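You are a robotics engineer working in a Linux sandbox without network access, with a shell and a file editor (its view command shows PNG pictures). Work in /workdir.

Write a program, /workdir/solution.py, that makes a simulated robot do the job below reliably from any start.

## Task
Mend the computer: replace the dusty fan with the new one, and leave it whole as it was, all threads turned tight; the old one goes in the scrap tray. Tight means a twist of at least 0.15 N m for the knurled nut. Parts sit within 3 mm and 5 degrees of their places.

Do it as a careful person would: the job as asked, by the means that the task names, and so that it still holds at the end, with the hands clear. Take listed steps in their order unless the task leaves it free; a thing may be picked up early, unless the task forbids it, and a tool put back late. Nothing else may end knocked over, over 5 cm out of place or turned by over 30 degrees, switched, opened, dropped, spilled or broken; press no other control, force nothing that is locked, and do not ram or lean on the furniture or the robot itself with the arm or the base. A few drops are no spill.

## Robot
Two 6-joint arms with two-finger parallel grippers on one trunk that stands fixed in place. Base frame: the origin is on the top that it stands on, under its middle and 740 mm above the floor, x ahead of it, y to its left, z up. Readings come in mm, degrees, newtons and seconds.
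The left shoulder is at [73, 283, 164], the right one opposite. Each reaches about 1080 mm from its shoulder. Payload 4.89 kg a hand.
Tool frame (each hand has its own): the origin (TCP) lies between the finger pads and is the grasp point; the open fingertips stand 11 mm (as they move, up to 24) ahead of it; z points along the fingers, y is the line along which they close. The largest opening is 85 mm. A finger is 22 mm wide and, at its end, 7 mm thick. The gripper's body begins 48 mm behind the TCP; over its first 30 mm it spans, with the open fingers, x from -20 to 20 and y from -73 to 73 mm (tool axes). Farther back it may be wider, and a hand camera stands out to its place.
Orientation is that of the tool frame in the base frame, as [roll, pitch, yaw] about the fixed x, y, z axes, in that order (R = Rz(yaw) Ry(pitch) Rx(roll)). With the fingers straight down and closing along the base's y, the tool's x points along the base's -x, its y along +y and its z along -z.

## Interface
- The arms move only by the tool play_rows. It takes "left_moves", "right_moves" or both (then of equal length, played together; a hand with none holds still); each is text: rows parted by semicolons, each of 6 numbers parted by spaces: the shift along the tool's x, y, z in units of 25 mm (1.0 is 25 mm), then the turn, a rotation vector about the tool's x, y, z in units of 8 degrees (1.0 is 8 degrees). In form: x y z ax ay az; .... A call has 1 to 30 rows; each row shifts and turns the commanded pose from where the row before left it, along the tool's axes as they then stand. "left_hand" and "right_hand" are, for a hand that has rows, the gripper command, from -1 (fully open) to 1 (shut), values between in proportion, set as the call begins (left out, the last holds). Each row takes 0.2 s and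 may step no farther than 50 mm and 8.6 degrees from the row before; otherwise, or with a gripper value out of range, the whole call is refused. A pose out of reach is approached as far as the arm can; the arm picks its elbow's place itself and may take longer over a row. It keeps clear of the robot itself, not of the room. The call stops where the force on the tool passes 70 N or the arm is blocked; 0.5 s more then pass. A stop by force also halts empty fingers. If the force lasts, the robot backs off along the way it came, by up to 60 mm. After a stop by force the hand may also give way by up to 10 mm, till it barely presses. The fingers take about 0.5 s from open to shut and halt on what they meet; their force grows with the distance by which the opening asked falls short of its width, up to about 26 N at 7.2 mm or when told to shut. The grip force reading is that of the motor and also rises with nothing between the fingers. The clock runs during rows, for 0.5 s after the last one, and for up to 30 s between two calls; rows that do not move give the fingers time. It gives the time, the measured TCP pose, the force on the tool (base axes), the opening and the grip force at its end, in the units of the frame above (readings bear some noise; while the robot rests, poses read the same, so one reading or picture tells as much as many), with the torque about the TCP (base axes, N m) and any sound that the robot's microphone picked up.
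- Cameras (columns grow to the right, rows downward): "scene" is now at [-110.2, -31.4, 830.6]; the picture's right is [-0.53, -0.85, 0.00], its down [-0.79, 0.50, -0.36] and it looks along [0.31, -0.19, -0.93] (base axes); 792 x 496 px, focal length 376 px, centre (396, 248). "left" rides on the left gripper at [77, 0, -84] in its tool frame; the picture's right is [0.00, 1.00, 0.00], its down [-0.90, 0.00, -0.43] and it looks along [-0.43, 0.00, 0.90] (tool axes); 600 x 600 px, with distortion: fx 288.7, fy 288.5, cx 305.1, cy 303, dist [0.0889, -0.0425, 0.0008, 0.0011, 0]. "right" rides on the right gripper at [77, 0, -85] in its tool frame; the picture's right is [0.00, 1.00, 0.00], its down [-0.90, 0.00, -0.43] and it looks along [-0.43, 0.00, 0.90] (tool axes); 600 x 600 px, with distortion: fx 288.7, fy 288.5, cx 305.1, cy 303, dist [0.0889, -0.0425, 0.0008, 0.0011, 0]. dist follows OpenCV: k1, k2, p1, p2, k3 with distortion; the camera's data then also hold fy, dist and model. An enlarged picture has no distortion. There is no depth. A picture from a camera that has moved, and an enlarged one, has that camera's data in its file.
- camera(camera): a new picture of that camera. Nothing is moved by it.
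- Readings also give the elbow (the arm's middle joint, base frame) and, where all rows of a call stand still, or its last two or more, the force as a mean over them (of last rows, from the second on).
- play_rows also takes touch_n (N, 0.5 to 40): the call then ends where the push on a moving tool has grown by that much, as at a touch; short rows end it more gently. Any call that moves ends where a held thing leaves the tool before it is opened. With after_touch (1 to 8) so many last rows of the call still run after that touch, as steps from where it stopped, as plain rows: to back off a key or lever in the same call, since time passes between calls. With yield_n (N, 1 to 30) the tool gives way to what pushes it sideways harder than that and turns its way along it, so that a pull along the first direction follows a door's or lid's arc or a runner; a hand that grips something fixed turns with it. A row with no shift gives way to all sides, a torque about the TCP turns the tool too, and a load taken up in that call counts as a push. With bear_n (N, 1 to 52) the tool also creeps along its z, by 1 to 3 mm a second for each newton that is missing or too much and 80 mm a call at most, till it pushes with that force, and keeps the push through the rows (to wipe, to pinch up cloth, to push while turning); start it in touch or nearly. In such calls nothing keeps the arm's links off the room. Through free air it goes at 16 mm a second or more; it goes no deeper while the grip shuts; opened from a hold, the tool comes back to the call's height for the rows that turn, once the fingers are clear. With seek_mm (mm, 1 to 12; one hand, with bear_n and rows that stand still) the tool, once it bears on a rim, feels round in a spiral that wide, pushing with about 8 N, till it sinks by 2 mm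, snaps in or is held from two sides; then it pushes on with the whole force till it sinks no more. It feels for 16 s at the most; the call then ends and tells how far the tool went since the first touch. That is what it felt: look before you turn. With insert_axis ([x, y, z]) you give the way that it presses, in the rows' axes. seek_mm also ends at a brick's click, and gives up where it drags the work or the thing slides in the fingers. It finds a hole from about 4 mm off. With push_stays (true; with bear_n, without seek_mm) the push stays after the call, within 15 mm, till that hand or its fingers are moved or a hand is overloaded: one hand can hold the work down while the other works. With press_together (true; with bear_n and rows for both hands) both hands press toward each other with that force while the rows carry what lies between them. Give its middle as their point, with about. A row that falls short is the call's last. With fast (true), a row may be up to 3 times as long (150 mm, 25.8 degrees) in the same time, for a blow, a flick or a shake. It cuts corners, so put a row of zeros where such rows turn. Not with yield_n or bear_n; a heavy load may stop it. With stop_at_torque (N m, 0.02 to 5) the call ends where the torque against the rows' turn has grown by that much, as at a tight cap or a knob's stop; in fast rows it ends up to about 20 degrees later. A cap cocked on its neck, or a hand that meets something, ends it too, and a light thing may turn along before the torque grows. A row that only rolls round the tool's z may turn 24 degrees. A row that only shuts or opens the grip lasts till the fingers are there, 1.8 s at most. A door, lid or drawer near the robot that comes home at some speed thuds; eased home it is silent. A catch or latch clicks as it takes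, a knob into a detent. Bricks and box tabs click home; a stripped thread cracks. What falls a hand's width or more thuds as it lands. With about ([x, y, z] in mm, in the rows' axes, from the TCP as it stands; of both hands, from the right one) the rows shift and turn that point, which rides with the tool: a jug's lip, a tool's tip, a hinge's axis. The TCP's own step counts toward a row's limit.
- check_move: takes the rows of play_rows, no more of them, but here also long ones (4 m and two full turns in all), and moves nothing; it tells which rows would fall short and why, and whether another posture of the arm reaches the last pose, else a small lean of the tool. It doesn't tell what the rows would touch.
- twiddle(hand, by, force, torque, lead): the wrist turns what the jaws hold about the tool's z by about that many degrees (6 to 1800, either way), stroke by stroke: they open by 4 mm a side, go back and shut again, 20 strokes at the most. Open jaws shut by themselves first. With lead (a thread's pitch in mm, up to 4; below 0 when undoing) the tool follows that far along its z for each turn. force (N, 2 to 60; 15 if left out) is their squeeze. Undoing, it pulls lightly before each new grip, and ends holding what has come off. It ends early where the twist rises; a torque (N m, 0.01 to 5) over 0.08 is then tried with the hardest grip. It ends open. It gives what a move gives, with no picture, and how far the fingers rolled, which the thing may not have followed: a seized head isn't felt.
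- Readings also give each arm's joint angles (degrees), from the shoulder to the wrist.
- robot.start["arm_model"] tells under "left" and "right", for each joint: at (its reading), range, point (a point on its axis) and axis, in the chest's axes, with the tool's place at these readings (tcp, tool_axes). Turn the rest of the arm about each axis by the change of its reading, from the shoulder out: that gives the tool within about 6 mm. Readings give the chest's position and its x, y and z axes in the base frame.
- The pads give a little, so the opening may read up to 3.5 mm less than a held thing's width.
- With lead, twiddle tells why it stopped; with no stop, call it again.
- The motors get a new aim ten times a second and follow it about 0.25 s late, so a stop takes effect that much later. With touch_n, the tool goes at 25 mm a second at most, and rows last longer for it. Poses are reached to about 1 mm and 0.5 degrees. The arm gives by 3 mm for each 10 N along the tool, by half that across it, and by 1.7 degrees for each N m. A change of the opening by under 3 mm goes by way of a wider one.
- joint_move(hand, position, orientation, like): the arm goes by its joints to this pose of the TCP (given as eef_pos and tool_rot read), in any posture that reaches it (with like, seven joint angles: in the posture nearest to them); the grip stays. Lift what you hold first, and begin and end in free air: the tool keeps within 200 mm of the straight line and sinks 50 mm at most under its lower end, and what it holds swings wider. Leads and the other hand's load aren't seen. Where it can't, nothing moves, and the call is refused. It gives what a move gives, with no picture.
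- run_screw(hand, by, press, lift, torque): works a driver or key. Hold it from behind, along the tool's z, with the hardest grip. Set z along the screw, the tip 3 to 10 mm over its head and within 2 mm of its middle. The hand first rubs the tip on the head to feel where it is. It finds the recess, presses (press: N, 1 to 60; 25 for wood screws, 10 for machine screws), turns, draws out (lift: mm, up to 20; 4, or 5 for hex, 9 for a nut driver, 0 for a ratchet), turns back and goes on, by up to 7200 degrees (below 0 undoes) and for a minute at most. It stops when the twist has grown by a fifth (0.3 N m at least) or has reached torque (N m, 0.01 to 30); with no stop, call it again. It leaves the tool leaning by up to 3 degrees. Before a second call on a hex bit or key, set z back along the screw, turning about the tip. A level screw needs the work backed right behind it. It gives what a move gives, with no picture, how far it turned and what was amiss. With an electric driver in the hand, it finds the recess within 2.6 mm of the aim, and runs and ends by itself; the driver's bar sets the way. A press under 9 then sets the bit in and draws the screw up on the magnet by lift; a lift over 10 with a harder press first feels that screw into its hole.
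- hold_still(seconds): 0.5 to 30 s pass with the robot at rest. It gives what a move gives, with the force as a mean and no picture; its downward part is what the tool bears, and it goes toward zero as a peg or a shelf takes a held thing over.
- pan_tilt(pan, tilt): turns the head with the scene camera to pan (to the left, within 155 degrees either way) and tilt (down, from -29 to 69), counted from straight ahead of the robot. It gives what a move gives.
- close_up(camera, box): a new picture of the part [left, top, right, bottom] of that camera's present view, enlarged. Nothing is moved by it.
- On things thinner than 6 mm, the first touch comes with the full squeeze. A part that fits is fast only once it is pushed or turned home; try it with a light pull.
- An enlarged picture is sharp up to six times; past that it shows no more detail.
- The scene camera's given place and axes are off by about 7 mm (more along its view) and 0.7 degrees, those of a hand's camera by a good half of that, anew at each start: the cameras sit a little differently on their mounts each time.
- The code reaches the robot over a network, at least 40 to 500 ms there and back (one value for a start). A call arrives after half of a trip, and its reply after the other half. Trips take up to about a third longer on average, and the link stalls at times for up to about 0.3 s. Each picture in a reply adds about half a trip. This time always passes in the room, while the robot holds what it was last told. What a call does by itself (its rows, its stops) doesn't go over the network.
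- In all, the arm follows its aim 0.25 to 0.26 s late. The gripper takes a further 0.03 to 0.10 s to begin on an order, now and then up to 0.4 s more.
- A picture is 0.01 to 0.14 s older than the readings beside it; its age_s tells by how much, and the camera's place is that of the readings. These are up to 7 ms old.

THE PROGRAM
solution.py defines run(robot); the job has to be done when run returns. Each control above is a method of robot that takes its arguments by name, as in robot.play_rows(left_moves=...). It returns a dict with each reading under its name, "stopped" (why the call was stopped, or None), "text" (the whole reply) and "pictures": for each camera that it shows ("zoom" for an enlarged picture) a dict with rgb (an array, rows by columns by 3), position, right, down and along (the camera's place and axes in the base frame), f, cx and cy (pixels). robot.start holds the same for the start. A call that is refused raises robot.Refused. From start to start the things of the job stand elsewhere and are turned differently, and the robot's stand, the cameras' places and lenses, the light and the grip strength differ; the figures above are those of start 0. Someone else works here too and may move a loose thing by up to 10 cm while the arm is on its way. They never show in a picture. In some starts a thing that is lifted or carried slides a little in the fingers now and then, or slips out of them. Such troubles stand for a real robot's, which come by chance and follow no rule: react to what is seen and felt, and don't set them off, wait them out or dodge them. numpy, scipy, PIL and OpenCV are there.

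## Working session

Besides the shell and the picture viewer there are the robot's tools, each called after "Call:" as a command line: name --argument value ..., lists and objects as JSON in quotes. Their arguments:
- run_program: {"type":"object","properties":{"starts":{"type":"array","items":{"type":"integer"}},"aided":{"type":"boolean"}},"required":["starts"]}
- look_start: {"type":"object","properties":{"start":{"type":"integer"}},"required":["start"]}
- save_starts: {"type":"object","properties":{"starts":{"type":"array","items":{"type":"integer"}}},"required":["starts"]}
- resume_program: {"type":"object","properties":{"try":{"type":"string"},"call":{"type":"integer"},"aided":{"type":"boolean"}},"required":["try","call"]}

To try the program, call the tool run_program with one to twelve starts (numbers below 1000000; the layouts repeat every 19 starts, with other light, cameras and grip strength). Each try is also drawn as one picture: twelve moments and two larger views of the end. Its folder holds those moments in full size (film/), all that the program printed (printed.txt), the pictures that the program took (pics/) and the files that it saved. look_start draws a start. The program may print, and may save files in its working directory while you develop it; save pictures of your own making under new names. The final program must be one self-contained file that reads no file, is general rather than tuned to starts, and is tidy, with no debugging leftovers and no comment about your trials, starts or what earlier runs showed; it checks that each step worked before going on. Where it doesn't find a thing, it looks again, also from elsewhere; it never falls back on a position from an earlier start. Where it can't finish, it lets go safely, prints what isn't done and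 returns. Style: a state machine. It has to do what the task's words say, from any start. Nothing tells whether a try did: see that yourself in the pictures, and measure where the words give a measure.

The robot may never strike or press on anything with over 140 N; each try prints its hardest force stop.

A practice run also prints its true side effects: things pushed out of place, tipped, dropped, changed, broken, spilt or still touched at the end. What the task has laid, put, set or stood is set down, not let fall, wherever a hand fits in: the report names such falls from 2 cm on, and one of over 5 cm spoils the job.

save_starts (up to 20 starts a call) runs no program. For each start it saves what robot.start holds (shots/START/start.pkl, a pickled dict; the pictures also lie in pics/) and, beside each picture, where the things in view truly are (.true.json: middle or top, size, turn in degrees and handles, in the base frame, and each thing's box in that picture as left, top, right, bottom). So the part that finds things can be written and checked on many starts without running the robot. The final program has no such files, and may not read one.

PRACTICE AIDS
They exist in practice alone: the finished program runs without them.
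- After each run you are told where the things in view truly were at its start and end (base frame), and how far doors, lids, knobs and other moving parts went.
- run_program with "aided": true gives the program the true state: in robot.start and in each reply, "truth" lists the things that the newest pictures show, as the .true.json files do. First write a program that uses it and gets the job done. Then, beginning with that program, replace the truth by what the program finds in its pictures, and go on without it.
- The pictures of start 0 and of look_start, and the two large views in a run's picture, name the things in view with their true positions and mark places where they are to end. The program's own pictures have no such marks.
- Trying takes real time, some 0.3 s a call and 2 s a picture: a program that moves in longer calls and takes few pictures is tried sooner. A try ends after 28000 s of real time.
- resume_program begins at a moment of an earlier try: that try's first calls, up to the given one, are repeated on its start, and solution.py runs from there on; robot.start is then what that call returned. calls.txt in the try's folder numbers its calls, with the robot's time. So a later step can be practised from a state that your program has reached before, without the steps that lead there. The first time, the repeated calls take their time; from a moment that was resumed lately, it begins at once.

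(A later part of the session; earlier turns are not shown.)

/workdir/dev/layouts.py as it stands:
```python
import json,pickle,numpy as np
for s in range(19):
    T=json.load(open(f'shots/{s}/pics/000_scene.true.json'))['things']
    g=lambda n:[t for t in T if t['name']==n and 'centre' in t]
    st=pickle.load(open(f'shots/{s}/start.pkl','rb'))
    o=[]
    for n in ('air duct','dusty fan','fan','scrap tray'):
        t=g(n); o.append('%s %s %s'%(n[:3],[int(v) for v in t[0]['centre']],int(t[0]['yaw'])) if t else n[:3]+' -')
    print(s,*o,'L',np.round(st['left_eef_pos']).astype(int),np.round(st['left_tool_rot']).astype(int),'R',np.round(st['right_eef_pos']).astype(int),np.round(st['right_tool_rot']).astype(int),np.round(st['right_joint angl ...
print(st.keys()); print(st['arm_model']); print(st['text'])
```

```bash
cd /workdir; cat dev/p5_arm.py dev/hook.py
```

```text
# ---------------------------------------------------------------- the arms

class Setback(Exception):
    """A step hasn't worked; its state may be begun again."""


DOWNWARD = pose(rotation=np.diag([1.0, -1.0, -1.0]))
STILL = [0.0] * 6
WRIST_OFFSET = 134.0    # of the TCP from the plane in which the arm folds
WRIST_RANGE = 168.0


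def hand_at(x, y, z, yaw, pitch=0.0):
    return level(x, y, z, yaw) @ DOWNWARD @ nudge((0, 0, 0, 0, pitch, 0))


def fingertips(gap):
    """How far the fingertips stand ahead of the TCP."""
    return float(np.interp(gap, (25, 50, 57, 65, 85), (24, 21, 19.8, 17.8, 11)))


class Arm:
    def __init__(self, robot, side):
        self.robot, self.side = robot, side
        self.base = np.array(robot.start['arm_model'][side]['point'][0][:2])
        self.load = None
        self.read(robot.start)
        self.aim = self.pose

    def read(self, reply):
        turn = Rotation.from_euler('xyz', reply[self.side + '_tool_rot'], degrees=True)
        self.pose = pose(reply[self.side + '_eef_pos'], turn.as_matrix())
        self.gap = reply[self.side + '_finger_gap']

    def heading(self, tool):
        """The way the arm points with its hand straight down at that place."""
        x, y = tool[:2, 3] - self.base
        aside = np.arcsin(min(1.0, WRIST_OFFSET / np.hypot(x, y)))
        return float(np.degrees(np.arctan2(y, x) + (aside if self.side == 'left' else -aside)))

    def yaw_for(self, tool, wrist):
        """The hand's yaw at that place with the last joint at that angle."""
        return wrist + 180 + self.heading(tool)

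    def wrist(self, tool):
        upright = tool @ DOWNWARD
        yaw = np.degrees(np.arctan2(upright[1, 0] - upright[0, 1], upright[0, 0] + upright[1, 1]))
        return wrap(yaw - self.yaw_for(tool, 0))

    def between(self, start, goal, pace, turn=8.0):
        """Poses in steps to the goal, turning the way round that keeps the last joint in its range."""
        ends = []
        for tool in (start, goal):
            yaw = self.yaw_for(tool, self.wrist(tool))
            ends.append(np.r_[tool[:3, 3], yaw, difference(hand_at(*tool[:3, 3], yaw), tool)[3:]])
        change = ends[1] - ends[0]
        count = int(np.ceil(max(np.linalg.norm(change[:3]) / pace, np.linalg.norm(change[3:]) / turn, 1)))
        steps = (ends[0] + change * k / count for k in range(1, count + 1))
        return [hand_at(*step[:4]) @ nudge((0, 0, 0, *step[4:])) for step in steps]

    def rows(self, poses):
        return [difference(a, b) / (25, 25, 25, 8, 8, 8) for a, b in zip([self.aim] + poses, poses)]

    def moves(self, rows):
        return {self.side + '_moves': '; '.join(' '.join(f'{value:.5f}' for value in row) for row in rows)}

    def reaches(self, *goals):
        poses = [self.aim]
        for goal in goals:
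            poses += self.between(poses[-1], goal, 150, 45)
        if abs(self.wrist(goals[-1])) > WRIST_RANGE or len(poses) > 30:
            return False
        return 'fall short' not in self.robot.check_move(**self.moves(self.rows(poses[1:])))['text']

    def follow(self, poses, gap=None, **options):
        """Plays poses as rows. False if the touch, twist or seating asked for has ended them early."""
        if gap is not None:
            options[self.side + '_hand'] = float(np.clip(1 - 2 * gap / 85, -1, 1))
        for first in range(0, len(poses), 30):
            part = poses[first:first + 30]
            reply = self.robot.play_rows(**self.moves(self.rows(part)), **options)
            self.read(reply)
            why, short = reply['stopped'] or '', 'out of reach' in reply['text']
            self.aim = self.pose if why or short or 'bear_n' in options else part[-1]
            if self.load and ('left the tool' in why or self.gap < self.load.size[1] - 7):
                name, self.load.where = self.load.name, self.pose @ self.held
                self.load = None
                raise Setback(f'the {name} has slipped out of the fingers')
            if short:
                raise Setback('a pose is out of reach')
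            if why and 'asked' not in why and 'seek_mm' not in options:
                raise Setback(why)
            if why:
                return False
        return True

    def move(self, goal, pace=35.0, gap=None, **options):
        poses = self.between(self.aim, goal, pace)
        return self.follow(poses + poses[-1:], gap, **options)

    def settle(self, goal):
        """Takes up the millimetre or so by which a pose is missed."""
        for _ in range(6):
            error = difference(self.pose, goal)
            error[3:] *= np.abs(error[3:]) > 0.6
            if np.hypot(*error[:2]) < 0.55 and abs(error[2]) < 1 and not error[3:].any():
                return
            self.move(self.aim @ nudge(error * (1 if np.linalg.norm(error) > 3 else 0.6)), 6)

    def feel(self, rise, touch=5.0, pace=2.0):
        """Goes straight up or down till two touches in a row stop it; gives the distance not gone."""
        goal, height = raised(self.aim, rise), self.pose[2, 3] + rise
        for _ in range(4):
            before = self.pose[2, 3]
            if self.follow(self.between(self.aim, goal, pace), touch_n=touch) or abs(self.pose[2, 3] - before) < 1:
                break
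        return float((height - self.pose[2, 3]) * np.sign(rise))

    def seek(self):
        """Feels round for the hole that the load has missed, and pushes it in."""
        self.follow([self.aim] * 3, bear_n=8, seek_mm=4, insert_axis=(-self.aim[2, :3]).round(4).tolist())

    def roll(self, angle, pace=23.5, **options):
        """Turns about the fingers' axis, clockwise from above for angles over 0."""
        count = max(1, int(np.ceil(abs(angle) / pace)))
        return self.follow([self.aim @ level(0, 0, 0, angle * k / count) for k in range(1, count + 1)], **options)

    def grip(self, gap):
        self.follow([self.aim] * 3, gap)

    def release(self, gap):
        self.load = None
        self.grip(gap)


# ================= development hook =================
import pickle, time, traceback
np.set_printoptions(suppress=True, precision=1, linewidth=200)
def _desc(T): return 'None' if T is None else '%s yaw %.1f tilt %.1f' % (T[:3, 3].round(1), yaw_of(T), tilt_of(T))
class _Spy:
    def __init__(s, robot):
        s._r = robot; s.start = robot.start; s.Refused = robot.Refused; s.n = 0; s.truth = {}; s.clock = 0
    def __getattr__(s, name):
        f = getattr(s._r, name)
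        def call(**kw):
            rep = f(**kw)
            if name != 'check_move': s.n += 1
            s.clock = rep.get('clock', s.clock)
            for t in rep.get('truth') or []:
                if 'centre' in t: s.truth[t['name']] = t
            if name == 'play_rows' and 'left_moves' in kw:
                o = {k: v for k, v in kw.items() if k not in ('left_moves', 'insert_axis')}
                extra = [l[:110] for l in rep['text'].split('\n') if not l.startswith(('clock', 'left_', 'right_', 'chest', 'head', 'left joints', 'right joints'))]
                print('      #%d t=%.0f rows%d %s -> %s %s F%s Tz%.2f gap %.1f j6 %.0f %s' % (s.n, s.clock, kw['left_moves'].count(';') + 1, o or '', rep['left_eef_pos'], rep['left_tool_rot'], rep['left_ft_force'], rep['left_ft_torque'][2], rep['left_finger_gap'], rep['left_joint angles'][6], extra or ''))
            elif name == 'check_move':
                if 'fall short' in rep['text']: print('      check:', rep['text'][:110])
            else: print('      #%d %s %s' % (s.n, name, kw if name != 'play_rows' else ''))
            return rep
        return call
_NAMES = {'nut': 'knurled nut', 'duct': 'air duct', 'dusty fan': 'dusty fan', 'new fan': 'fan', 'scrap tray': 'scrap tray', 'computer': 'class computer'}
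def run(robot):
    global track, fit
    spy = _Spy(robot)
    fit0, track0, last = fit, track, {}
    def fit(*a, **k):
        last['r'] = fit0(*a, **k); return last['r']
    def track(view, thing, guess, spread, *a):
        w = track0(view, thing, guess, spread, *a); r = last['r']; t = spy.truth.get(_NAMES.get(thing.name))
        print('    see %s %s: %s share %.2f n %d%s%s' % (thing.name, 'ok' if w is not None else 'NO', _desc(r[0]), r[1], r[2],
              ' held %s' % difference(DOWNWARD, np.linalg.inv(view.tool) @ r[0]) if spread is HELD else '', ' | true %s %s tilt %s' % (t['centre'], t['yaw'], t['tilt']) if t else ''))
        return w
    if RESUME:
        job = pickle.loads(open(RESUME, 'rb').read()) if False else None
    job = Job(spy)
    for st in State:
        if st is State.DONE: continue
        def wrap_state(f, st=st):
            def g():
                print('== %s after call %d t=%.0f' % (st.name, spy.n, spy.clock)); return f()
            return g
        setattr(job, st.name.lower(), wrap_state(getattr(job, st.name.lower())))
    try:
        job.work()
    except Exception:
        print(traceback.format_exc()); raise
    print('correction', difference(np.eye(4), job.correction), 'calls', spy.n, 't', spy.clock)
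RESUME = None
```

```bash
cd /workdir; cat dev/p6_job.py
```

```text
# ---------------------------------------------------------------- the job

class State(Enum):
    SURVEY = 'find the computer, the new fan and the tray'
    CALIBRATE = 'measure the computer and the hand camera'
    UNSCREW = 'unscrew the nut'
    STOW_NUT = 'put the nut aside'
    STOW_DUCT = 'put the duct aside'
    SCRAP_FAN = 'put the dusty fan in the scrap tray'
    FIT_FAN = 'fit the new fan'
    FIT_DUCT = 'fit the duct'
    FIT_NUT = 'set the nut on its stud'
    RUN_NUT = 'run the nut down'
    TIGHTEN = 'tighten the nut'
    INSPECT = 'look the work over'
    DONE = 'done'


TRIES = 8                   # of one state
DUCT_HEIGHT = 53.0          # of the seated duct's top over the table
THREAD = 5.0                # the length over which the nut is threaded
STROKE = 300.0              # degrees of the last joint in one turn of the hand
TIGHT = 0.25                # N m at which tightening ends
LOOKOUT = hand_at(400, 420, 400, 180)
WORK_AREA = (280, -20)
HEAD_AIMS = ((-10, 69), (-45, 66), (25, 66))
# Where the hand stands to measure the computer: x, y, z and yaw in its frame, and the hand's pitch.
MEASURING_POSES = ((0, 30, 175, 270, 0), (-30, 18, 105, 0, 15), (0, 18, 78, 270, -15),
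                   (25, 30, 80, 180, 0), (-10, 0, 80, 115, 0))


class Job:
    def __init__(self, robot):
        self.robot = robot
        self.arm, self.spare = Arm(robot, 'left'), Arm(robot, 'right')
        self.lens = View(robot.start['pictures']['left'])
        self.mount = np.linalg.inv(self.arm.pose) @ self.lens.given
        self.correction = np.eye(4)
        self.bare = None
        self.tries = 0

        fan = dict(size=(50, 50, 15), period=90, grip_height=9, open_gap=66, seat=pose((FAN_X, 0, -3)), entry=10)
        self.computer = Thing('computer', computer_outline(), looks_like_computer, (180, 150, 23), 360,
                              middle=(2.4, 17.9, -19.6))
        self.tray = Thing('scrap tray', tray_outline(), looks_like_tray, (120, 100, 26), 180)
        self.nut = Thing('nut', nut_outline(), looks_like_nut, (25, 25, 14), 0, grip_height=14, open_gap=42,
                         seat=pose((STUD_X, 0, 14)), entry=11, seated=True)
        self.duct = Thing('duct', duct_outline(), looks_like_duct, (113, 57, 14), 360, grip_height=8.5,
                          open_gap=72, seat=pose(), entry=14, seated=True)
        self.old_fan = Thing('dusty fan', fan_outline(0), has_dusty_label, seated=True, **fan)
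        self.new_fan = Thing('new fan', fan_outline(-1), has_blue_label, **fan)
        self.things = (self.computer, self.tray, self.nut, self.duct, self.old_fan, self.new_fan)

    # ------------------------------------------------------------ seeing

    @property
    def table(self):
        return 0.0 if self.computer.where is None else self.computer.where[2, 3] - DUCT_HEIGHT

    def look(self, points=None):
        """A picture from the hand: enlarged round these points, else whole; the fingers left out."""
        if points is None:
            picture = self.robot.camera(camera='left')['pictures']['left']
        else:
            at = np.clip(self.lens.project(points, self.arm.pose @ self.mount @ self.correction), 0, 600)
            half = float(np.clip(np.ptp(at, axis=0).max() / 2 + 8, 60, 230))
            middle = np.clip((at.min(0) + at.max(0)) / 2, half, 600 - half)
            box = np.r_[middle - half, middle + half].round().astype(int).tolist()
            picture = self.robot.close_up(camera='left', box=box)['pictures']['zoom']
        view = View(picture, self.correction)
        view.tool = view.given @ np.linalg.inv(self.mount)
        inner, tip = self.arm.gap / 2, fingertips(self.arm.gap)
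        for side in (-1, 1):
            root = corners((-12, 12), (side * inner, side * (inner + 20)), (tip - 38,))
            finger = corners((-11.5, 11.5), (side * (inner - 0.5), side * (inner + 9)), (tip + 0.5,))
            knuckle = corners((-20, 20), (side * 5, side * 75), (-50,))
            view.hide(place(view.tool, np.r_[root, finger]))
            view.hide(place(view.tool, np.r_[root, knuckle]))
        view.hide(place(view.tool, corners((-22, 22), (-60, 60), (-48, -70))))
        return view

    def overview(self, pan, tilt):
        self.robot.pan_tilt(pan=pan, tilt=tilt)
        return View(self.robot.camera(camera='scene')['pictures']['scene'])

    def sight(self, view, thing, around, half):
        """Notes where the thing is if the picture shows it within half (mm) of a pose."""
        spread = STANDING if thing is self.computer else LYING
        where = track(view, thing, around, spread) if half < 50 else None
        if where is None:
            where = detect(view, thing, level(*around[:3, 3], yaw_of(around)), half, spread)
        if where is not None:
            thing.where = where
        return where is not None

    def on_table(self, thing, x, y):
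        """The pose of a thing that stands there, taking it to be half way between table and board."""
        height = DUCT_HEIGHT if thing is self.computer else thing.size[2] + 5
        return level(x, y, self.table + height)

    def hover(self, where, height, yaws=()):
        """Takes the hand to a place from which its camera sees that pose."""
        x, y, z = where[:3, 3]
        for back in (0, 30):
            for yaw in (*yaws, yaw_of(self.arm.aim), 180, 90, 45, 135, 225, 270):
                goal = hand_at(x, y, z + height + back, yaw) @ pose((back, 0, 0))
                if self.arm.reaches(*self.way(goal, pace=150)):
                    return self.travel(goal)
        raise Setback('no place to look from is in reach')

    def seen_close(self, thing):
        self.hover(thing.where, 50 + thing.size[0] / 4)
        view = self.look(thing.box(thing.where, 35))
        if not self.sight(view, thing, thing.where, 35):
            return False
        if thing is self.new_fan:
            thing.where = read_label(view, thing.where)
        return True

    def find(self, thing):
        """Measures a thing from close by, looking wider and from elsewhere if it isn't where it was."""
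        last = thing.where
        if last is not None:
            if self.seen_close(thing):
                return
            self.hover(last, 150)
            around = self.on_table(thing, *last[:2, 3])
            if self.sight(self.look(), thing, around, 140) and self.seen_close(thing):
                return
        for aim in HEAD_AIMS:
            self.withdraw()
            if self.sight(self.overview(*aim), thing, self.on_table(thing, *WORK_AREA), 360) \
                    and self.seen_close(thing):
                return
        for x, y in ((220, 130), (220, -80), (230, -270), (420, -220), (420, 0)):
            around = self.on_table(thing, x, y)
            self.hover(around, 220)
            if self.sight(self.look(), thing, around, 170) and self.seen_close(thing):
                return
        thing.where = last
        raise Setback(f'the {thing.name} is nowhere to be seen')

    def see_with_load(self, target):
        """Measures, in one picture, how the load sits in the fingers and where its target stands."""
        arm, part = self.arm, self.arm.load
        view = self.look(np.r_[target.box(target.where), part.box(arm.pose @ arm.held, 8)])
        where = track(view, part, view.tool @ arm.held, HELD, (5.0, 3.0, 1.5, 0.8))
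        if where is None:
            raise Setback(f'the {part.name} sits askew in the fingers')
        arm.held = np.linalg.inv(view.tool) @ where
        view.hide(part.box(where, 1))
        if not self.sight(view, target, target.where, 35):
            view = self.look()
            view.hide(part.box(where, 1))
            if not self.sight(view, target, target.where, 130):
                raise Setback(f'the {target.name} is not where it was')

    def map_table(self, view):
        """Notes, for places on the table, how far it is from there to anything else."""
        step, half = 4, (300, 440)
        rgb, clear = view.plan(level(*WORK_AREA, 0), half, step)
        light = rgb.mean(2) + 1
        tint = rgb / light[..., None]
        grey = clear & (np.ptp(tint, axis=2) < 0.3) & (light > 0.5 * np.percentile(light[clear], 90))
        bare = grey & (np.abs(tint - np.median(tint[grey], axis=0)).max(2) < 0.08)
        room = cv2.distanceTransform(np.pad(bare, 1).astype(np.uint8), cv2.DIST_L2, 5)[1:-1, 1:-1] * step
        y, x = np.indices(room.shape) * step
        self.bare = np.c_[(x - half[0] + WORK_AREA[0]).ravel(), (y - half[1] + WORK_AREA[1]).ravel(),
                          np.zeros(room.size), room.ravel()]

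    # ------------------------------------------------------------ moving about

    def lowest(self, tool):
        """The lowest height at which the TCP may pass there, with its load if it has one."""
        arm = self.arm
        under = fingertips(0) + 12
        if arm.load:
            under = max(fingertips(arm.gap), -arm.load.box(pose(rotation=arm.aim[:3, :3]) @ arm.held)[:, 2].min())
        to_case = self.computer.distance(tool[:3, 3])
        inside = np.abs(place(np.linalg.inv(self.computer.where), tool[:3, 3])[:2]) - (57, 29)
        to_duct = np.linalg.norm(np.maximum(inside, 0))
        return self.table + under + max(33, 42 - max(0, to_case - 70), 72 - max(0, to_duct - 70))

    def way(self, goal, pace):
        """Poses to the goal, or to the lowest safe place over it. A load is kept as low as is safe."""
        def lifted(tool, exactly=False):
            by = self.lowest(tool) - tool[2, 3]
            return raised(tool, by if exactly or by > 0 else 0)

        arm, start = self.arm, lifted(self.arm.aim)
        across = arm.between(start, lifted(goal), pace, 8 if pace < 50 else 45)
        if arm.load:
            start = lifted(start, exactly=True)
        return arm.between(arm.aim, start, pace / 2) + [lifted(tool, bool(arm.load)) for tool in across]

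    def travel(self, goal, gap=None):
        poses = self.way(goal, 15 if self.arm.load else 30)
        self.arm.follow(poses + poses[-1:], gap)

    def withdraw(self):
        """Takes the hand straight up and out of the scene camera's way."""
        if apart(self.arm.aim, LOOKOUT) > 5:
            self.arm.move(raised(self.arm.aim, max(0, LOOKOUT[2, 3] - self.arm.aim[2, 3])), 45)
            self.arm.move(LOOKOUT, 45, gap=85)

    def come_over(self, where):
        """Brings the hand, at its present height, over a pose."""
        self.arm.move(hand_at(*where[:2, 3], self.arm.aim[2, 3], 180), 45)

    def park_spare_arm(self):
        """Draws the right arm in and swings it round behind its base."""
        arm = self.spare
        heading = arm.heading(arm.pose)
        if abs(heading + 135) > 5:
            pivot = level(*arm.base, 0, heading)
            arm.move(pose(place(pivot, (380, WRIST_OFFSET, 600)), arm.aim[:3, :3]), 45)
            tucked = np.linalg.inv(pivot) @ arm.aim
            angles = np.linspace(heading, -135, int(abs(heading + 135) / 6.5) + 2)[1:]
            arm.follow([level(*arm.base, 0, angle) @ tucked for angle in angles])

    # ------------------------------------------------------------ picking up and setting down

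    def finger_room(self, part, tool):
        """How far the open fingers stay from the other things with the hand at that pose."""
        inner = part.open_gap / 2
        prints = place(tool, corners((-11, 0, 11), (-inner - 14, -inner, inner, inner + 14), (0,)))
        rooms = [thing.distance(prints).min() for thing in self.things
                 if thing is not part and thing.where is not None and not thing.seated
                 and thing.distance(part.where[:3, 3]) > 0]
        return min(rooms, default=np.inf)

    def choose_grasp(self, part, turns):
        """The best of these turns of the hand, from the part's x, to take it by."""
        def tool_at(turn):
            return part.where @ level(0, 0, part.grip_height, turn) @ DOWNWARD

        def demerit(turn):
            tool = tool_at(turn)
            swing = abs(self.arm.wrist(tool) - self.arm.wrist(self.arm.aim))
            return -min(self.finger_room(part, tool), 3), part is self.new_fan and turn % 180 > 0, swing

        ranked = sorted(turns, key=demerit)
        skip = self.blocked % len(ranked)
        for turn in ranked[skip:] + ranked[:skip]:
            if self.arm.reaches(*self.way(tool_at(turn), pace=150), tool_at(turn)):
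                return turn
        raise Setback(f'the {part.name} is out of reach')

    def pick(self, part, turns):
        """Takes a part by one of these turns of the hand. False if the hold is too poor for fitting."""
        arm = self.arm
        if part.seated:
            self.find(self.computer)
            part.where = self.computer.where @ part.seat
        else:
            self.find(part)
        turn = self.choose_grasp(part, turns)
        grasp = level(0, 0, part.grip_height, turn) @ DOWNWARD
        self.travel(part.where @ grasp, gap=part.open_gap)

        def look_again():
            expected = part.where
            if not self.sight(self.look(part.box(expected, 20)), part, expected, 20) \
                    or apart(expected, part.where) > 6 or abs(wrap(yaw_of(expected) - yaw_of(part.where))) > 10:
                raise Setback(f'the {part.name} has moved')

        depth = fingertips(part.open_gap) - part.grip_height + 5
        if arm.feel(raised(part.where @ grasp, depth)[2, 3] - arm.pose[2, 3], 6, 5) > 3:
            raise Setback(f'something is in the way over the {part.name}')
        look_again()
        arm.settle(raised(part.where @ grasp, depth))
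        short = arm.feel((part.where @ grasp)[2, 3] - arm.pose[2, 3], 6)
        look_again()
        if short > 2.5:
            self.blocked += 1
            if short > 7 or self.blocked < 2:
                raise Setback(f'the fingers find no room beside the {part.name}')
        arm.settle(raised(part.where @ grasp, short + 1 if short > 2.5 else 0))
        arm.grip(0)
        if abs(arm.gap - part.size[1]) > 3.5:
            raise Setback(f'the fingers have missed the {part.name}')
        self.take_hold(part, turn)
        return short <= 2.5

    def take_hold(self, part, turn):
        """Notes the part as held, squared up by the fingers, and lifts it off what it stands on."""
        arm = self.arm
        x, _, z = place(np.linalg.inv(arm.pose), part.where[:3, 3])
        arm.load, arm.held = part, pose((x, 0, z)) @ DOWNWARD @ level(0, 0, 0, -turn)
        self.blocked = 0
        if part.seated and arm.feel(part.entry + 3, 12, 3) > 4:
            arm.release(part.open_gap)
            raise Setback(f'the {part.name} sticks')
        part.seated = False

    def set_down(self, goal):
        """Lowers the load till it stands at about that pose, and lets go."""
        arm, part = self.arm, self.arm.load
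        to_go = goal[2, 3] - (arm.pose @ arm.held)[2, 3]
        if arm.feel(to_go + 8, 6, 4) > 3 or not 1 < arm.feel(-16, 4) < 15:
            raise Setback(f'the {part.name} meets no support where it should')
< truncated lines 304-308 >
..., on the side away from the working arm."""
        spots, room = self.bare[:, :3], self.bare[:, 3]
        for thing in self.things:
            if thing is not part and thing.where is not None and not thing.seated:
                room = np.minimum(room, thing.distance(spots) - 25)
        offset = spots[:, :2] - self.computer.where[:2, 3]
        lacking = np.maximum(0, 50 + part.size[0] / 4 - room)
        cost = np.hypot(*offset.T) + 20 * lacking + 5 * np.maximum(0, offset[:, 1]) + 5 * np.maximum(0, -offset[:, 0])
        x, y, _ = spots[cost.argmin()]
        return level(x, y, self.table + part.size[2], yaw_of(self.computer.where))

    def put_aside(self):
        arm, part = self.arm, self.arm.load
        goal = self.free_spot(part)
        for turn in (0, 180) if part.period else (yaw_of(arm.aim @ arm.held) - yaw_of(goal), 270):
            tool = goal @ level(0, 0, 0, turn) @ np.linalg.inv(arm.held)
            if arm.reaches(*self.way(tool, pace=150), tool):
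                self.travel(tool)
                self.set_down(goal)
                self.travel(arm.aim)
                if not self.sight(self.look(part.box(part.where, 20)), part, part.where, 20):
                    raise Setback(f'the {part.name} is not where it was put')
                return
        raise Setback(f'no free place for the {part.name} is in reach')

    def fetch(self, part, turns):
        """Takes a part by a hold that is fit for seating it, moving it to a free place first if need be."""
        for _ in range(2):
            if self.pick(part, turns) and (not part.period or abs(self.arm.held[1, 1]) > 0.9):
                return
            self.put_aside()
        raise Setback(f'the {part.name} gives no good hold')

    def insert(self, part, rest=0.0, spin=0.0):
        """Takes the load to its seat and lowers it till it rests at that height over the seat."""
        arm = self.arm

        def tool_at(height):
            return raised(self.computer.where @ part.seat @ level(0, 0, 0, spin), height) @ np.linalg.inv(arm.held)

        def over_seat():
            return (arm.pose @ arm.held)[2, 3] - (self.computer.where @ part.seat)[2, 3]

        for _ in range(4):
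            self.travel(tool_at(0))
            self.see_with_load(self.computer)
            if apart(arm.pose, tool_at(0)) > 4:
                continue
            arm.settle(tool_at(over_seat()))
            if arm.feel(part.entry + 4 - over_seat(), 6, 4) > 3:
                continue
            self.see_with_load(self.computer)
            if apart(arm.pose, tool_at(0)) > 4:
                continue
            arm.settle(tool_at(part.entry + 3))
            arm.feel(rest - 2.5 - over_seat(), 6)
            if over_seat() > rest + 2:
                arm.seek()
            if over_seat() < rest + 2:
                part.where = arm.pose @ arm.held
                return arm.release(part.open_gap)
            arm.feel(part.entry + 4 - over_seat(), 12, 3)
        raise Setback(f"the {part.name} won't go into its seat")

    def check_seated(self, part):
        """Looks whether a part sits in its seat."""
        view = self.look(self.computer.box(self.computer.where))
        if not self.sight(view, self.computer, self.computer.where, 35):
            raise Setback('the computer is not where it was')
        seat = self.computer.where @ part.seat
        where = track(view, part, seat, FREE if part.period else LYING, (5.0, 3.0, 1.5, 0.8))
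        error = np.full(6, np.inf) if where is None else difference(seat, where)
        part.seated = np.linalg.norm(error[:3]) < 2.3 and np.linalg.norm(error[3:]) < 3.5
        part.where = seat if where is None else where
        if not part.seated:
            raise Setback(f'the {part.name} is not in its seat')

    def place_in_tray(self):
        """The fan's pose in the tray that leaves most room round it and the fingers, and is in reach."""
        arm, tray = self.arm, self.tray
        reach = 31 + 13
        outer = np.r_[self.old_fan.box(arm.held), corners((-11, 11), (-reach, reach), (0,))]
        options = []
        for x, y in corners((0, -9, 9, -18, 18), (0, -7, 7, -14, 14), (0,))[:, :2]:
            for turn in range(0, 360, 15):
                goal = tray.where @ level(x, y, 4 + 15 - tray.size[2], turn)
                tool = goal @ np.linalg.inv(arm.held)
                room = -tray.distance(place(tool, outer)).max() - 4
                swing = abs(arm.wrist(tool) - arm.wrist(arm.aim))
                if room > 2:
                    options.append((0.02 * swing + 0.1 * np.hypot(x, y) - min(room, 12), goal, tool))
        for _, goal, tool in sorted(options, key=lambda option: option[0]):
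            if arm.reaches(*self.way(tool, pace=150), tool):
                return goal
        raise Setback('the tray is out of reach')

    # ------------------------------------------------------------ the nut

    def nut_rise(self):
        """How far the nut stands over its seat."""
        view = self.look(self.computer.box(self.computer.where))
        if not self.sight(view, self.computer, self.computer.where, 35):
            raise Setback('the computer is not where it was')
        seat = self.computer.where @ self.nut.seat
        where = track(view, self.nut, raised(seat, 2.5), (0.05, 0.05, 4, 0.03, 0.03, 0.03))
        if where is None:
            return None
        self.nut.where = where
        return where[2, 3] - seat[2, 3]

    def straddle_nut(self, wrist):
        """Brings the open fingers round the nut on its stud, with the last joint at that angle.
        Gives the nut's height over its seat, or None if it isn't on the stud."""
        arm, nut = self.arm, self.nut

        def tool_at(rise):
            top = raised(self.computer.where @ nut.seat, rise)
            return hand_at(*top[:2, 3], top[2, 3] + nut.grip_height, arm.yaw_for(top, wrist))

        if apart(arm.pose, tool_at(0)) < 5 and arm.pose[2, 3] < tool_at(10)[2, 3]:
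            arm.grip(nut.open_gap)
            arm.roll(arm.wrist(arm.aim) - wrist)
        else:
            self.find(self.computer)
            self.travel(tool_at(0), gap=nut.open_gap)
        for _ in range(3):
            rise = self.nut_rise()
            if rise is None:
                return None
            height = arm.pose[2, 3] - tool_at(rise)[2, 3]
            if apart(arm.pose, tool_at(0)) > 5:
                break
            arm.settle(tool_at(rise + (height if height > 3 else 0)))
            if height <= 3:
                return rise
            arm.feel(-height, 6, 3)
        raise Setback("the fingers don't get round the nut")

    def grip_nut(self, gap=0):
        self.arm.grip(gap)
        if abs(self.arm.gap - self.nut.size[1]) > 3.5:
            raise Setback('the fingers have missed the nut')

    # ------------------------------------------------------------ states: each gives the next one

    def survey(self):
        self.park_spare_arm()
        self.withdraw()
        whole = Thing('computer', np.vstack([self.computer.outline, self.duct.outline]), looks_like_computer,
                      self.computer.size, 360)
        for aim in HEAD_AIMS:
            view = self.overview(*aim)
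            self.computer.where = detect(view, whole, level(*WORK_AREA, DUCT_HEIGHT), 360, STANDING)
            if self.computer.where is not None:
                self.map_table(view)
                for thing in (self.new_fan, self.tray):
                    self.sight(view, thing, self.on_table(thing, *WORK_AREA), 360)
                return State.CALIBRATE
        raise Setback('the computer is nowhere to be seen')

    def calibrate(self):
        outline = np.vstack([self.computer.outline, self.duct.outline,
                             shifted(self.nut.outline, self.nut.seat[:3, 3])])
        whole = Thing('computer', outline, looks_like_computer, self.computer.size, 360, self.computer.middle)
        where, sightings = self.computer.where, []
        self.withdraw()
        self.come_over(where)
        for stand in MEASURING_POSES:
            goal = where @ hand_at(*stand)
            if not self.arm.reaches(goal):
                continue
            self.arm.move(goal)
            self.arm.grip(85)
            view = self.look(whole.box(where, 20))
            own = detect(view, whole, level(*where[:3, 3], yaw_of(where)), 25 if sightings else 50, FREE, 10)
            if own is not None:
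                sightings.append(Matches(view, outline, own, 0.8))
                self.correction, where = solve_mount(sightings, where)
        worst = max((np.median(np.abs(m.misses(where, m.view.given @ self.correction))) for m in sightings),
                    default=np.inf)
        if len(sightings) < 4 or worst > 0.3:
            self.correction = np.eye(4)
            raise Setback("the pictures of the computer don't agree", State.SURVEY)
        self.computer.where = level(*where[:3, 3], yaw_of(where))
        return State.UNSCREW

    def unscrew(self):
        arm, nut, last = self.arm, self.nut, None
        for _ in range(12):
            rise = self.straddle_nut(-STROKE / 2)
            if rise is None:
                raise Setback('the nut is not on its stud')
            self.grip_nut()
            arm.roll(-STROKE)
            may_be_off = rise > THREAD - 1.1 or (last is not None and rise - last < 0.3)
            if may_be_off:
                start, nut.where = arm.aim, arm.pose @ DOWNWARD @ pose((0, 0, -nut.grip_height))
                if arm.feel(6, 4, 1) < 2.5:
                    nut.seated, nut.where = False, arm.pose @ DOWNWARD @ pose((0, 0, -nut.grip_height))
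                    self.take_hold(nut, 0)
                    return State.STOW_NUT
                arm.move(start)
            last = rise
        raise Setback("the nut doesn't come off")

    def stow_nut(self):
        if not self.arm.load:
            self.pick(self.nut, range(0, 360, 30))
        self.put_aside()
        return State.STOW_DUCT

    def stow_duct(self):
        self.pick(self.duct, (0, 180))
        self.put_aside()
        return State.SCRAP_FAN

    def scrap_fan(self):
        arm, fan, tray = self.arm, self.old_fan, self.tray
        self.find(tray)
        self.pick(fan, (0, 180) if fan.seated else (0, 90, 180, 270))
        for _ in range(4):
            goal, expected = self.place_in_tray(), tray.where
            self.travel(goal @ np.linalg.inv(arm.held))
            self.see_with_load(tray)
            if apart(expected, tray.where) < 3 and apart(arm.pose @ arm.held, goal) < 4:
                break
        else:
            raise Setback("the tray doesn't stay put")
        fan.open_gap = 62
        self.set_down(goal)
        self.check_scrapped()
        return State.INSPECT if self.new_fan.seated else State.FIT_FAN

    def check_scrapped(self):
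        fan, tray = self.old_fan, self.tray
        self.find(tray)
        view = self.look(tray.box(tray.where, 10))
        if not self.sight(view, fan, raised(tray.where, -7), 50) or tray.distance(fan.box(fan.where)).max() > 0 \
                or fan.where[2, 3] > tray.where[2, 3]:
            raise Setback('the dusty fan is not in the tray', State.SCRAP_FAN)

    def fit_part(self, part, turns):
        self.find(self.computer) if self.tries else None
        self.fetch(part, turns)
        self.insert(part)
        self.travel(self.arm.aim)
        self.check_seated(part)

    def fit_fan(self):
        self.fit_part(self.new_fan, (0, 90, 180, 270))
        return State.FIT_DUCT

    def fit_duct(self):
        self.fit_part(self.duct, (0, 180))
        return State.FIT_NUT

    def fit_nut(self):
        arm, nut = self.arm, self.nut
        self.fetch(nut, range(0, 360, 30))
        arm.held = pose(arm.held[:3, 3]) @ DOWNWARD
        self.insert(nut, rest=THREAD, spin=yaw_of(arm.aim) - yaw_of(self.computer.where))
        return State.RUN_NUT

    def run_nut(self):
        for _ in range(12):
            rise = self.straddle_nut(STROKE / 2)
            if rise is None:
                raise Setback('the nut is not on its stud', State.FIT_NUT)
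            if rise < 0.5:
                return State.TIGHTEN
            self.grip_nut(21.5)
            self.arm.roll(STROKE, bear_n=4, stop_at_torque=0.08)
        raise Setback("the nut doesn't run down")

    def tighten(self):
        stops = 0
        for _ in range(6):
            rise = self.straddle_nut(60)
            if rise is None or rise > 0.9:
                raise Setback('the nut is not down on the duct', State.RUN_NUT)
            if stops == 2:
                self.nut.seated = True
                return State.INSPECT
            self.grip_nut()
            before = self.arm.wrist(self.arm.pose)
            stopped = not self.arm.roll(120, 4, stop_at_torque=TIGHT if stops == 0 else 0.2)
            turned = before - self.arm.wrist(self.arm.pose)
            stops = stops + 1 if stopped and (stops == 0 or turned < 25) else 0
        raise Setback("the nut doesn't get tight")

    def inspect(self):
        self.check_scrapped()
        self.find(self.computer)
        self.check_seated(self.duct)
        self.check_seated(self.nut)
        self.withdraw()
        return State.DONE

    # ------------------------------------------------------------ the machine

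    def let_go(self):
        """Leaves the hand empty and clear: a load goes to a free place."""
        for _ in range(3):
            try:
                if self.arm.load:
                    self.put_aside()
                else:
                    self.arm.grip(min(85, self.arm.gap + 12))
                    if self.computer.where is not None:
                        self.travel(self.arm.aim)
                return
            except (Setback, self.robot.Refused) as trouble:
                print(f'While letting go: {trouble.args[0]}.')

    def work(self):
        state, failures = State.SURVEY, dict.fromkeys(State, 0)
        self.blocked = 0
        while state is not State.DONE and failures[state] < TRIES:
            self.tries = failures[state]
            try:
                state = getattr(self, state.name.lower())()
            except (Setback, self.robot.Refused) as trouble:
                print(f'Trying to {state.value}: {trouble.args[0]}.')
                failures[state] += 1
                self.let_go()
                if isinstance(trouble, Setback) and len(trouble.args) > 1:
                    state = trouble.args[1]
        if state is State.DONE:
            print('The fan is replaced, the computer is whole and the nut is tight.')
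            return
        states = list(State)
        print('Not done: ' + '; '.join(left.value for left in states[states.index(state):-1]) + '.')
        try:
            self.withdraw()
        except (Setback, self.robot.Refused) as trouble:
            print(f'While drawing back: {trouble.args[0]}.')


def run(robot):
    Job(robot).work()
```

```bash
cd /workdir; sed -n 296,312p dev/p6_job.py; python3 dev/layouts.py 2>/dev/null | head -30
```

```text
        part.seated = False

    def set_down(self, goal):
        """Lowers the load till it stands at about that pose, and lets go."""
        arm, part = self.arm, self.arm.load
        to_go = goal[2, 3] - (arm.pose @ arm.held)[2, 3]
        if arm.feel(to_go + 8, 6, 4) > 3 or not 1 < arm.feel(-16, 4) < 15:
            raise Setback(f'the {part.name} meets no support where it should')
        part.where = arm.pose @ arm.held
        arm.release(part.open_gap)

    def free_spot(self, part):
        """A pose on the bare table near the computer, on the side away from the working arm."""
        spots, room = self.bare[:, :3], self.bare[:, 3]
        for thing in self.things:
            if thing is not part and thing.where is not None and not thing.seated:
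                room = np.minimum(room, thing.distance(spots) - 25)
0 air [146, 132, 46] -90 dus [146, 160, 43] -90 fan [217, -42, 18] -42 scr - L [459 323 258] [-180    0  180] R [558 -63 359] [-180    0  180] [23 14  0 72 86 90 23]
1 air [196, 82, 46] -90 dus [196, 110, 43] -90 fan [204, -62, 18] -9 scr [171, -279, 13] -83 L [682 336 254] [180   0 180] R [ 521 -207  266] [-180    0  180] [ 10   1   0 101 102  90  10]
2 air [196, 132, 46] -90 dus [196, 160, 43] -90 fan [158, -90, 18] 132 scr - L [657 403 294] [-180    0 -180] R [ 541 -148  309] [180   0 180] [15  6  0 89 95 90 16]
3 air [196, 32, 46] -90 dus [196, 60, 43] -90 fan [151, -183, 18] 59 scr - L [561  11 346] [-180    0 -180] R [ 491 -541  319] [-180    0  180] [-33  -9   0 102  94  90 -33]
4 air [196, 132, 46] -90 dus [196, 160, 43] -90 fan [267, -96, 18] -133 scr - L [558 425 313] [-180    0 -180] R [ 548 -118  345] [-180    0  180] [18  9  0 80 90 90 18]
5 air [146, 132, 46] -90 dus [146, 160, 43] -90 fan [219, -97, 18] 5 scr - L [568 386 329] [180   0 180] R [ 550 -110  328] [ 180    0 -180] [19 10  0 82 92 90 19]
6 air [196, 82, 46] -90 dus [196, 110, 43] -90 fan [171, -65, 18] 149 scr - L [514 224 346] [-180    0  180] R [ 574 -252  291] [ 180    0 -180] [ 4  5  0 93 98 90  4]
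7 air [196, 132, 46] -90 dus [196, 160, 43] -90 fan [240, -27, 18] -9 scr - L [599 472 336] [-180    0  180] R [ 544 -139  341] [-180    0  180] [16  7  0 84 90 90 16]
8 air [196, 132, 46] -90 dus [196, 160, 43] -90 fan [244, -111, 18] 135 scr - L [652 414 311] [-180    0 -180] R [468 -83 352] [ 180    0 -180] [25  3  0 87 89 90 25]
9 air [246, 132, 46] -90 dus [246, 160, 43] -90 fan [246, -76, 18] 154 scr [266, -231, 13] -90 L [560 324 342] [ 180    0 -180] R [ 584 -158  313] [180   0 180] [13 11  0 83 94 90 13]
10 air [196, 132, 46] -90 dus [196, 160, 43] -90 fan [273, -14, 18] -41 scr - L [466 312 255] [180   0 180] R [556 -77 287] [180   0 180] [22 13  0 84 97 90 22]
11 air [196, 132, 46] -90 dus [196, 160, 43] -90 fan [278, -78, 18] -85 scr - L [554 303 349] [-180    0 -180] R [605 -93 266] [-180    0  180] [19 18  0 80 99 90 19]
12 air [196, 132, 46] -90 dus [196, 160, 43] -90 fan [149, -105, 18] -129 scr - L [598 362 301] [-180    0 -180] R [ 535 -167  320] [180   0 180] [14  4  0 90 94 90 14]
13 air [146, 132, 46] -90 dus [146, 160, 43] -90 fan [113, -72, 18] 62 scr - L [600 540 337] [-180    0 -180] R [560 -34 315] [ 180    0 -180] [25 17  0 75 92 90 25]
14 air [196, 132, 46] -90 dus [196, 160, 43] -90 fan [137, -23, 18] -135 scr - L [626 471 342] [-180    0 -180] R [553 -93 272] [180   0 180] [ 20  12   0  87 100  90  20]
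15 air [196, 32, 46] -90 dus [196, 60, 43] -90 fan [198, -185, 18] -5 scr - L [557  68 300] [-180    0 -180] R [ 632 -481  340] [-180    0  180] [-20   9   0  81  90  90 -20]
16 air [196, 132, 46] -90 dus [196, 160, 43] -90 fan [156, -7, 18] 144 scr - L [536 344 349] [ 180    0 -180] R [559 -42 332] [180   0 180] [25 16  0 73 90 90 25]
17 air [196, 32, 46] -90 dus [196, 60, 43] -90 fan [70, -147, 8] 64 scr [165, -330, 13] -87 L [560  41 324] [ 180    0 -180] R [ 438 -350  356] [-180    0 -180] [-10 -18   0 104  86  90 -10]
18 air [196, 132, 46] -90 dus [196, 160, 43] -90 fan [175, -98, 18] -97 scr - L [544 351 299] [180   0 180] R [ 544 -136  335] [180   0 180] [17  7  0 84 91 90 17]
dict_keys(['stopped', 'text', 'clock', 'left_eef_pos', 'left_tool_rot', 'left_ft_force', 'left_ft_torque', 'left_finger_gap', 'left_grip_force', 'left_joint angles', 'left_elbow', 'right_eef_pos', 'right_tool_rot', 'right_ft_force', 'right_ft_torque', 'right_finger_gap', 'right_grip_force', 'right_joint angles', 'right_elbow', 'chest position', 'chest axes', 'head pan, tilt', 'pictures', 'arm_model'])
{'left': {'at': [-7.79, -2.6, 0.0, 99.56, 96.96, 90.0, -7.79], 'range': [[-170.0, 170.0], [-95.0, 112.0], [0.0, 0.0], [2.0, 164.0], [-66.0, 273.0], [-170.0, 170.0], [-175.0, 175.0]], 'point': [[60.0, 420.0, 0.0], [78.7, 283.3, 0.0], [78.7, 283.3, 0.0], [41.8, 410.5, 424.6], [427.4, 463.2, 377.1], [444.6, 337.4, 377.1], [543.7, 350.9, 277.1]], 'axis': [[0.0, 0.0, -1.0], [-0.1355, 0.9908, 0.0], [0.0, 0.0, 0.0], [-0.1355, 0.9908, 0.0], [0.1355, -0.9908, 0.0], [0.9908, 0.1355, 0.0001], [-0.0002, 0.0, 1.0]], 'slides': [False, False, False, False, False, False, False], 'tcp': [543.7, 350.9, 135.1], 'tool_axes': [[-1.0, 0.0, -0.0002], [0.0, 1.0, 0.0], [0.0002, 0.0, -1.0]]}, 'right': {'at': [16.57, 7.19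, 0.0, 84.03, 91.22, 90.0, 16.57], 'range': [[-170.0, 170.0], [-95.0, 112.0], [0.0, 0.0], [2.0, 164.0], [-66.0, 273.0], [-170.0, 170.0], [-175.0, 175.0]], 'point': [[60.0, -420.0, 0.0], [20.6, -287.7, 0.0], [20.6, -287.7, 0.0], [109.0, -398.1, 421.7], [484.6, -286.4, 413.3], [448.4, -164.6, 413.3], [544.3, -136.1, 313.3]], 'axis': [[0.0, 0.0, 1.0], [-0.2852, 0.9585, 0.0], [0.0, 0.0, 0.0], [-0.2852, 0.9585, 0.0], [0.2852, -0.9585, 0.0], [-0.9585, -0.2852, 0.0], [0.0, 0.0001, -1.0]], 'slides': [False, False, False, False, False, False, False], 'tcp': [544.3, -136.1, 171.3], 'tool_axes': [[-1.0, 0.0001, 0.0], [0.0001, 1.0, 0.0001], [0.0, 0.0001, -1.0]]}}
clock: 0.0
left_eef_pos: [543.7, 350.8, 299.2]
left_tool_rot: [180.0, 0.0, 180.0]
left_ft_force: [0.5, 0.7, -0.8]
left_ft_torque: [0.0, -0.01, 0.03]
left_finger_gap: 85.3
left_grip_force: 0.2
left_joint angles: [-7.8, -2.6, 0.0, 99.6, 97.0, 90.0, -7.8]
left_elbow: [42.0, 410.8, 592.6]
```

Call:
run_program --starts '[9]' --aided true

```text
start 9: the program ran to its end; ended at 471 s after 341 calls; force stops 0; side effects: none; picture: runs/017_start9/film.png
truly, at the start (base frame, mm): fan middle [246.0, -76.0, 18.0], turned 154.0 degrees; air duct middle [246.0, 132.0, 46.0], turned -90.0 degrees; knurled nut middle [246.0, 100.0, 60.0], turned -90.0 degrees; dusty fan middle [246.0, 160.0, 43.0], turned -90.0 degrees; scrap tray top [266.0, -231.0, 4.0], turned -90.0 degrees; computer leaflet middle [606.0, 515.0, 133.0], turned -90.0 degrees; vice jaw middle [840.0, 199.0, 130.0], slid to -0.0 (shut 0.0, open 80.0); vice screw bar middle [840.0, 124.0, 106.0], turned to 0.0 degrees (shut 0.0, open 200.0); red patch lead middle [370.0, 530.0, 2.0]; scrap tray middle [266.0, -231.0, 13.0], turned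 -90.0 degrees
truly, at the end (base frame, mm): fan middle [249.0, 150.0, 43.0], turned -87.0 degrees; air duct middle [251.0, 122.0, 46.0], turned -87.0 degrees; knurled nut middle [253.0, 90.0, 60.0], turned 130.0 degrees; dusty fan middle [269.0, -234.0, 12.0], turned -150.0 degrees; scrap tray top [266.0, -231.0, 4.0], turned -90.0 degrees; computer leaflet middle [606.0, 515.0, 133.0], turned -90.0 degrees; red patch lead middle [370.0, 530.0, 2.0]; yellow patch lead middle [370.0, 594.0, 2.0]
truly, parts that move: vice jaw slides from 0 (shut) to 80 (open) mm: -0 at the start, -0 to -0 on the way, -0 at the end; vice screw bar turns from 0 (shut) to 200 (open) degrees: 0 at the start, 0 to 0 on the way, 0 at the end
 90.4, 81.7] [179.8, -0.2, -159.2] F[0.0, 0.3, 0.0] Tz0.03 gap 42.1 j6 60 
      #306 close_up {'camera': 'left', 'box': [158, 120, 575, 537]}
    see computer ok: [250.9 121.4  54.1] yaw -86.7 tilt 0.1 share 0.96 n 186 | true [269.0, 121.0, 37.0] -87.0 tilt 0
    see nut ok: [252.8  89.1  68. ] yaw -86.7 tilt 0.1 share 0.96 n 48 | true [253.0, 90.0, 60.0] 130.0 tilt 0
      #307 t=457 rows2  -> [253.6, 89.6, 81.6] [179.8, -0.2, -159.2] F[0.4, -0.7, -1.1] Tz-0.03 gap 42.1 j6 60 
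      #308 t=458 rows2  -> [252.6, 89.9, 82.6] [179.8, -0.2, -159.2] F[0.0, -0.3, -0.4] Tz0.01 gap 42.1 j6 60 
      #309 t=459 rows2  -> [253.0, 89.5, 82.1] [179.8, -0.2, -159.2] F[-0.5, 0.1, -1.0] Tz0.00 gap 42.1 j6 60 
== INSPECT after call 309 t=459
      #310 t=462 rows14  -> [265.0, -233.7, 108.0] [-180.0, 0.2, -159.2] F[0.0, -0.7, -0.2] Tz-0.01 gap 42.1 j6 82 
      #311 close_up {'camera': 'left', 'box': [125, 53, 527, 455]}
    see scrap tray ok: [ 265.7 -232.6   28.8] yaw -90.1 tilt 0.0 share 0.73 n 135 | true [266.0, -231.0, 13.0] -90.0 tilt 0
      #312 close_up {'camera': 'left', 'box': [169, 132, 461, 424]}
    see dusty fan ok: [ 269.5 -235.8   19.5] yaw -60.3 tilt 0.0 share 0.98 n 180 | true [269.0, -234.0, 12.0] -150.0 tilt 0
      #313 t=466 rows14  -> [250.8, 120.5, 151.4] [-179.9, 0.1, -159.2] F[0.2, -0.6, 1.5] Tz0.03 gap 42.1 j6 56 
      #314 close_up {'camera': 'left', 'box': [113, 37, 534, 459]}
    see computer ok: [251.3 121.3  54.2] yaw -86.7 tilt 0.1 share 0.96 n 247 | true [269.0, 121.0, 37.0] -87.0 tilt 0
      #315 close_up {'camera': 'left', 'box': [159, 128, 456, 425]}
    see computer ok: [251.3 121.1  54.2] yaw -86.7 tilt 0.1 share 0.96 n 247 | true [269.0, 121.0, 37.0] -87.0 tilt 0
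    see duct ok: [250.9 121.   54.1] yaw -86.5 tilt 0.2 share 0.93 n 203 | true [251.0, 122.0, 46.0] -87.0 tilt 0
      #316 close_up {'camera': 'left', 'box': [159, 128, 456, 425]}
    see computer ok: [251.3 121.1  54.2] yaw -86.7 tilt 0.1 share 0.96 n 247 | true [269.0, 121.0, 37.0] -87.0 tilt 0
    see nut ok: [252.6  88.8  68.9] yaw -86.7 tilt 0.1 share 1.00 n 48 | true [253.0, 90.0, 60.0] 130.0 tilt 0
      #317 t=469 rows7  -> [247.8, 121.5, 401.5] [-179.9, 0.2, -159.2] F[0.1, 0.5, 0.1] Tz-0.02 gap 42.1 j6 56 
      #318 t=471 rows9 {'left_hand': -1.0} -> [399.4, 419.0, 400.1] [180.0, 0.0, 180.0] F[-0.1, 0.4, 0.3] Tz0.02 gap 85.6 j6 -23 
The fan is replaced, the computer is whole and the nut is tight.
correction [ 2.8 -0.1 -4.4  0.1 -0.2  0. ] calls 318 t 471.3
```

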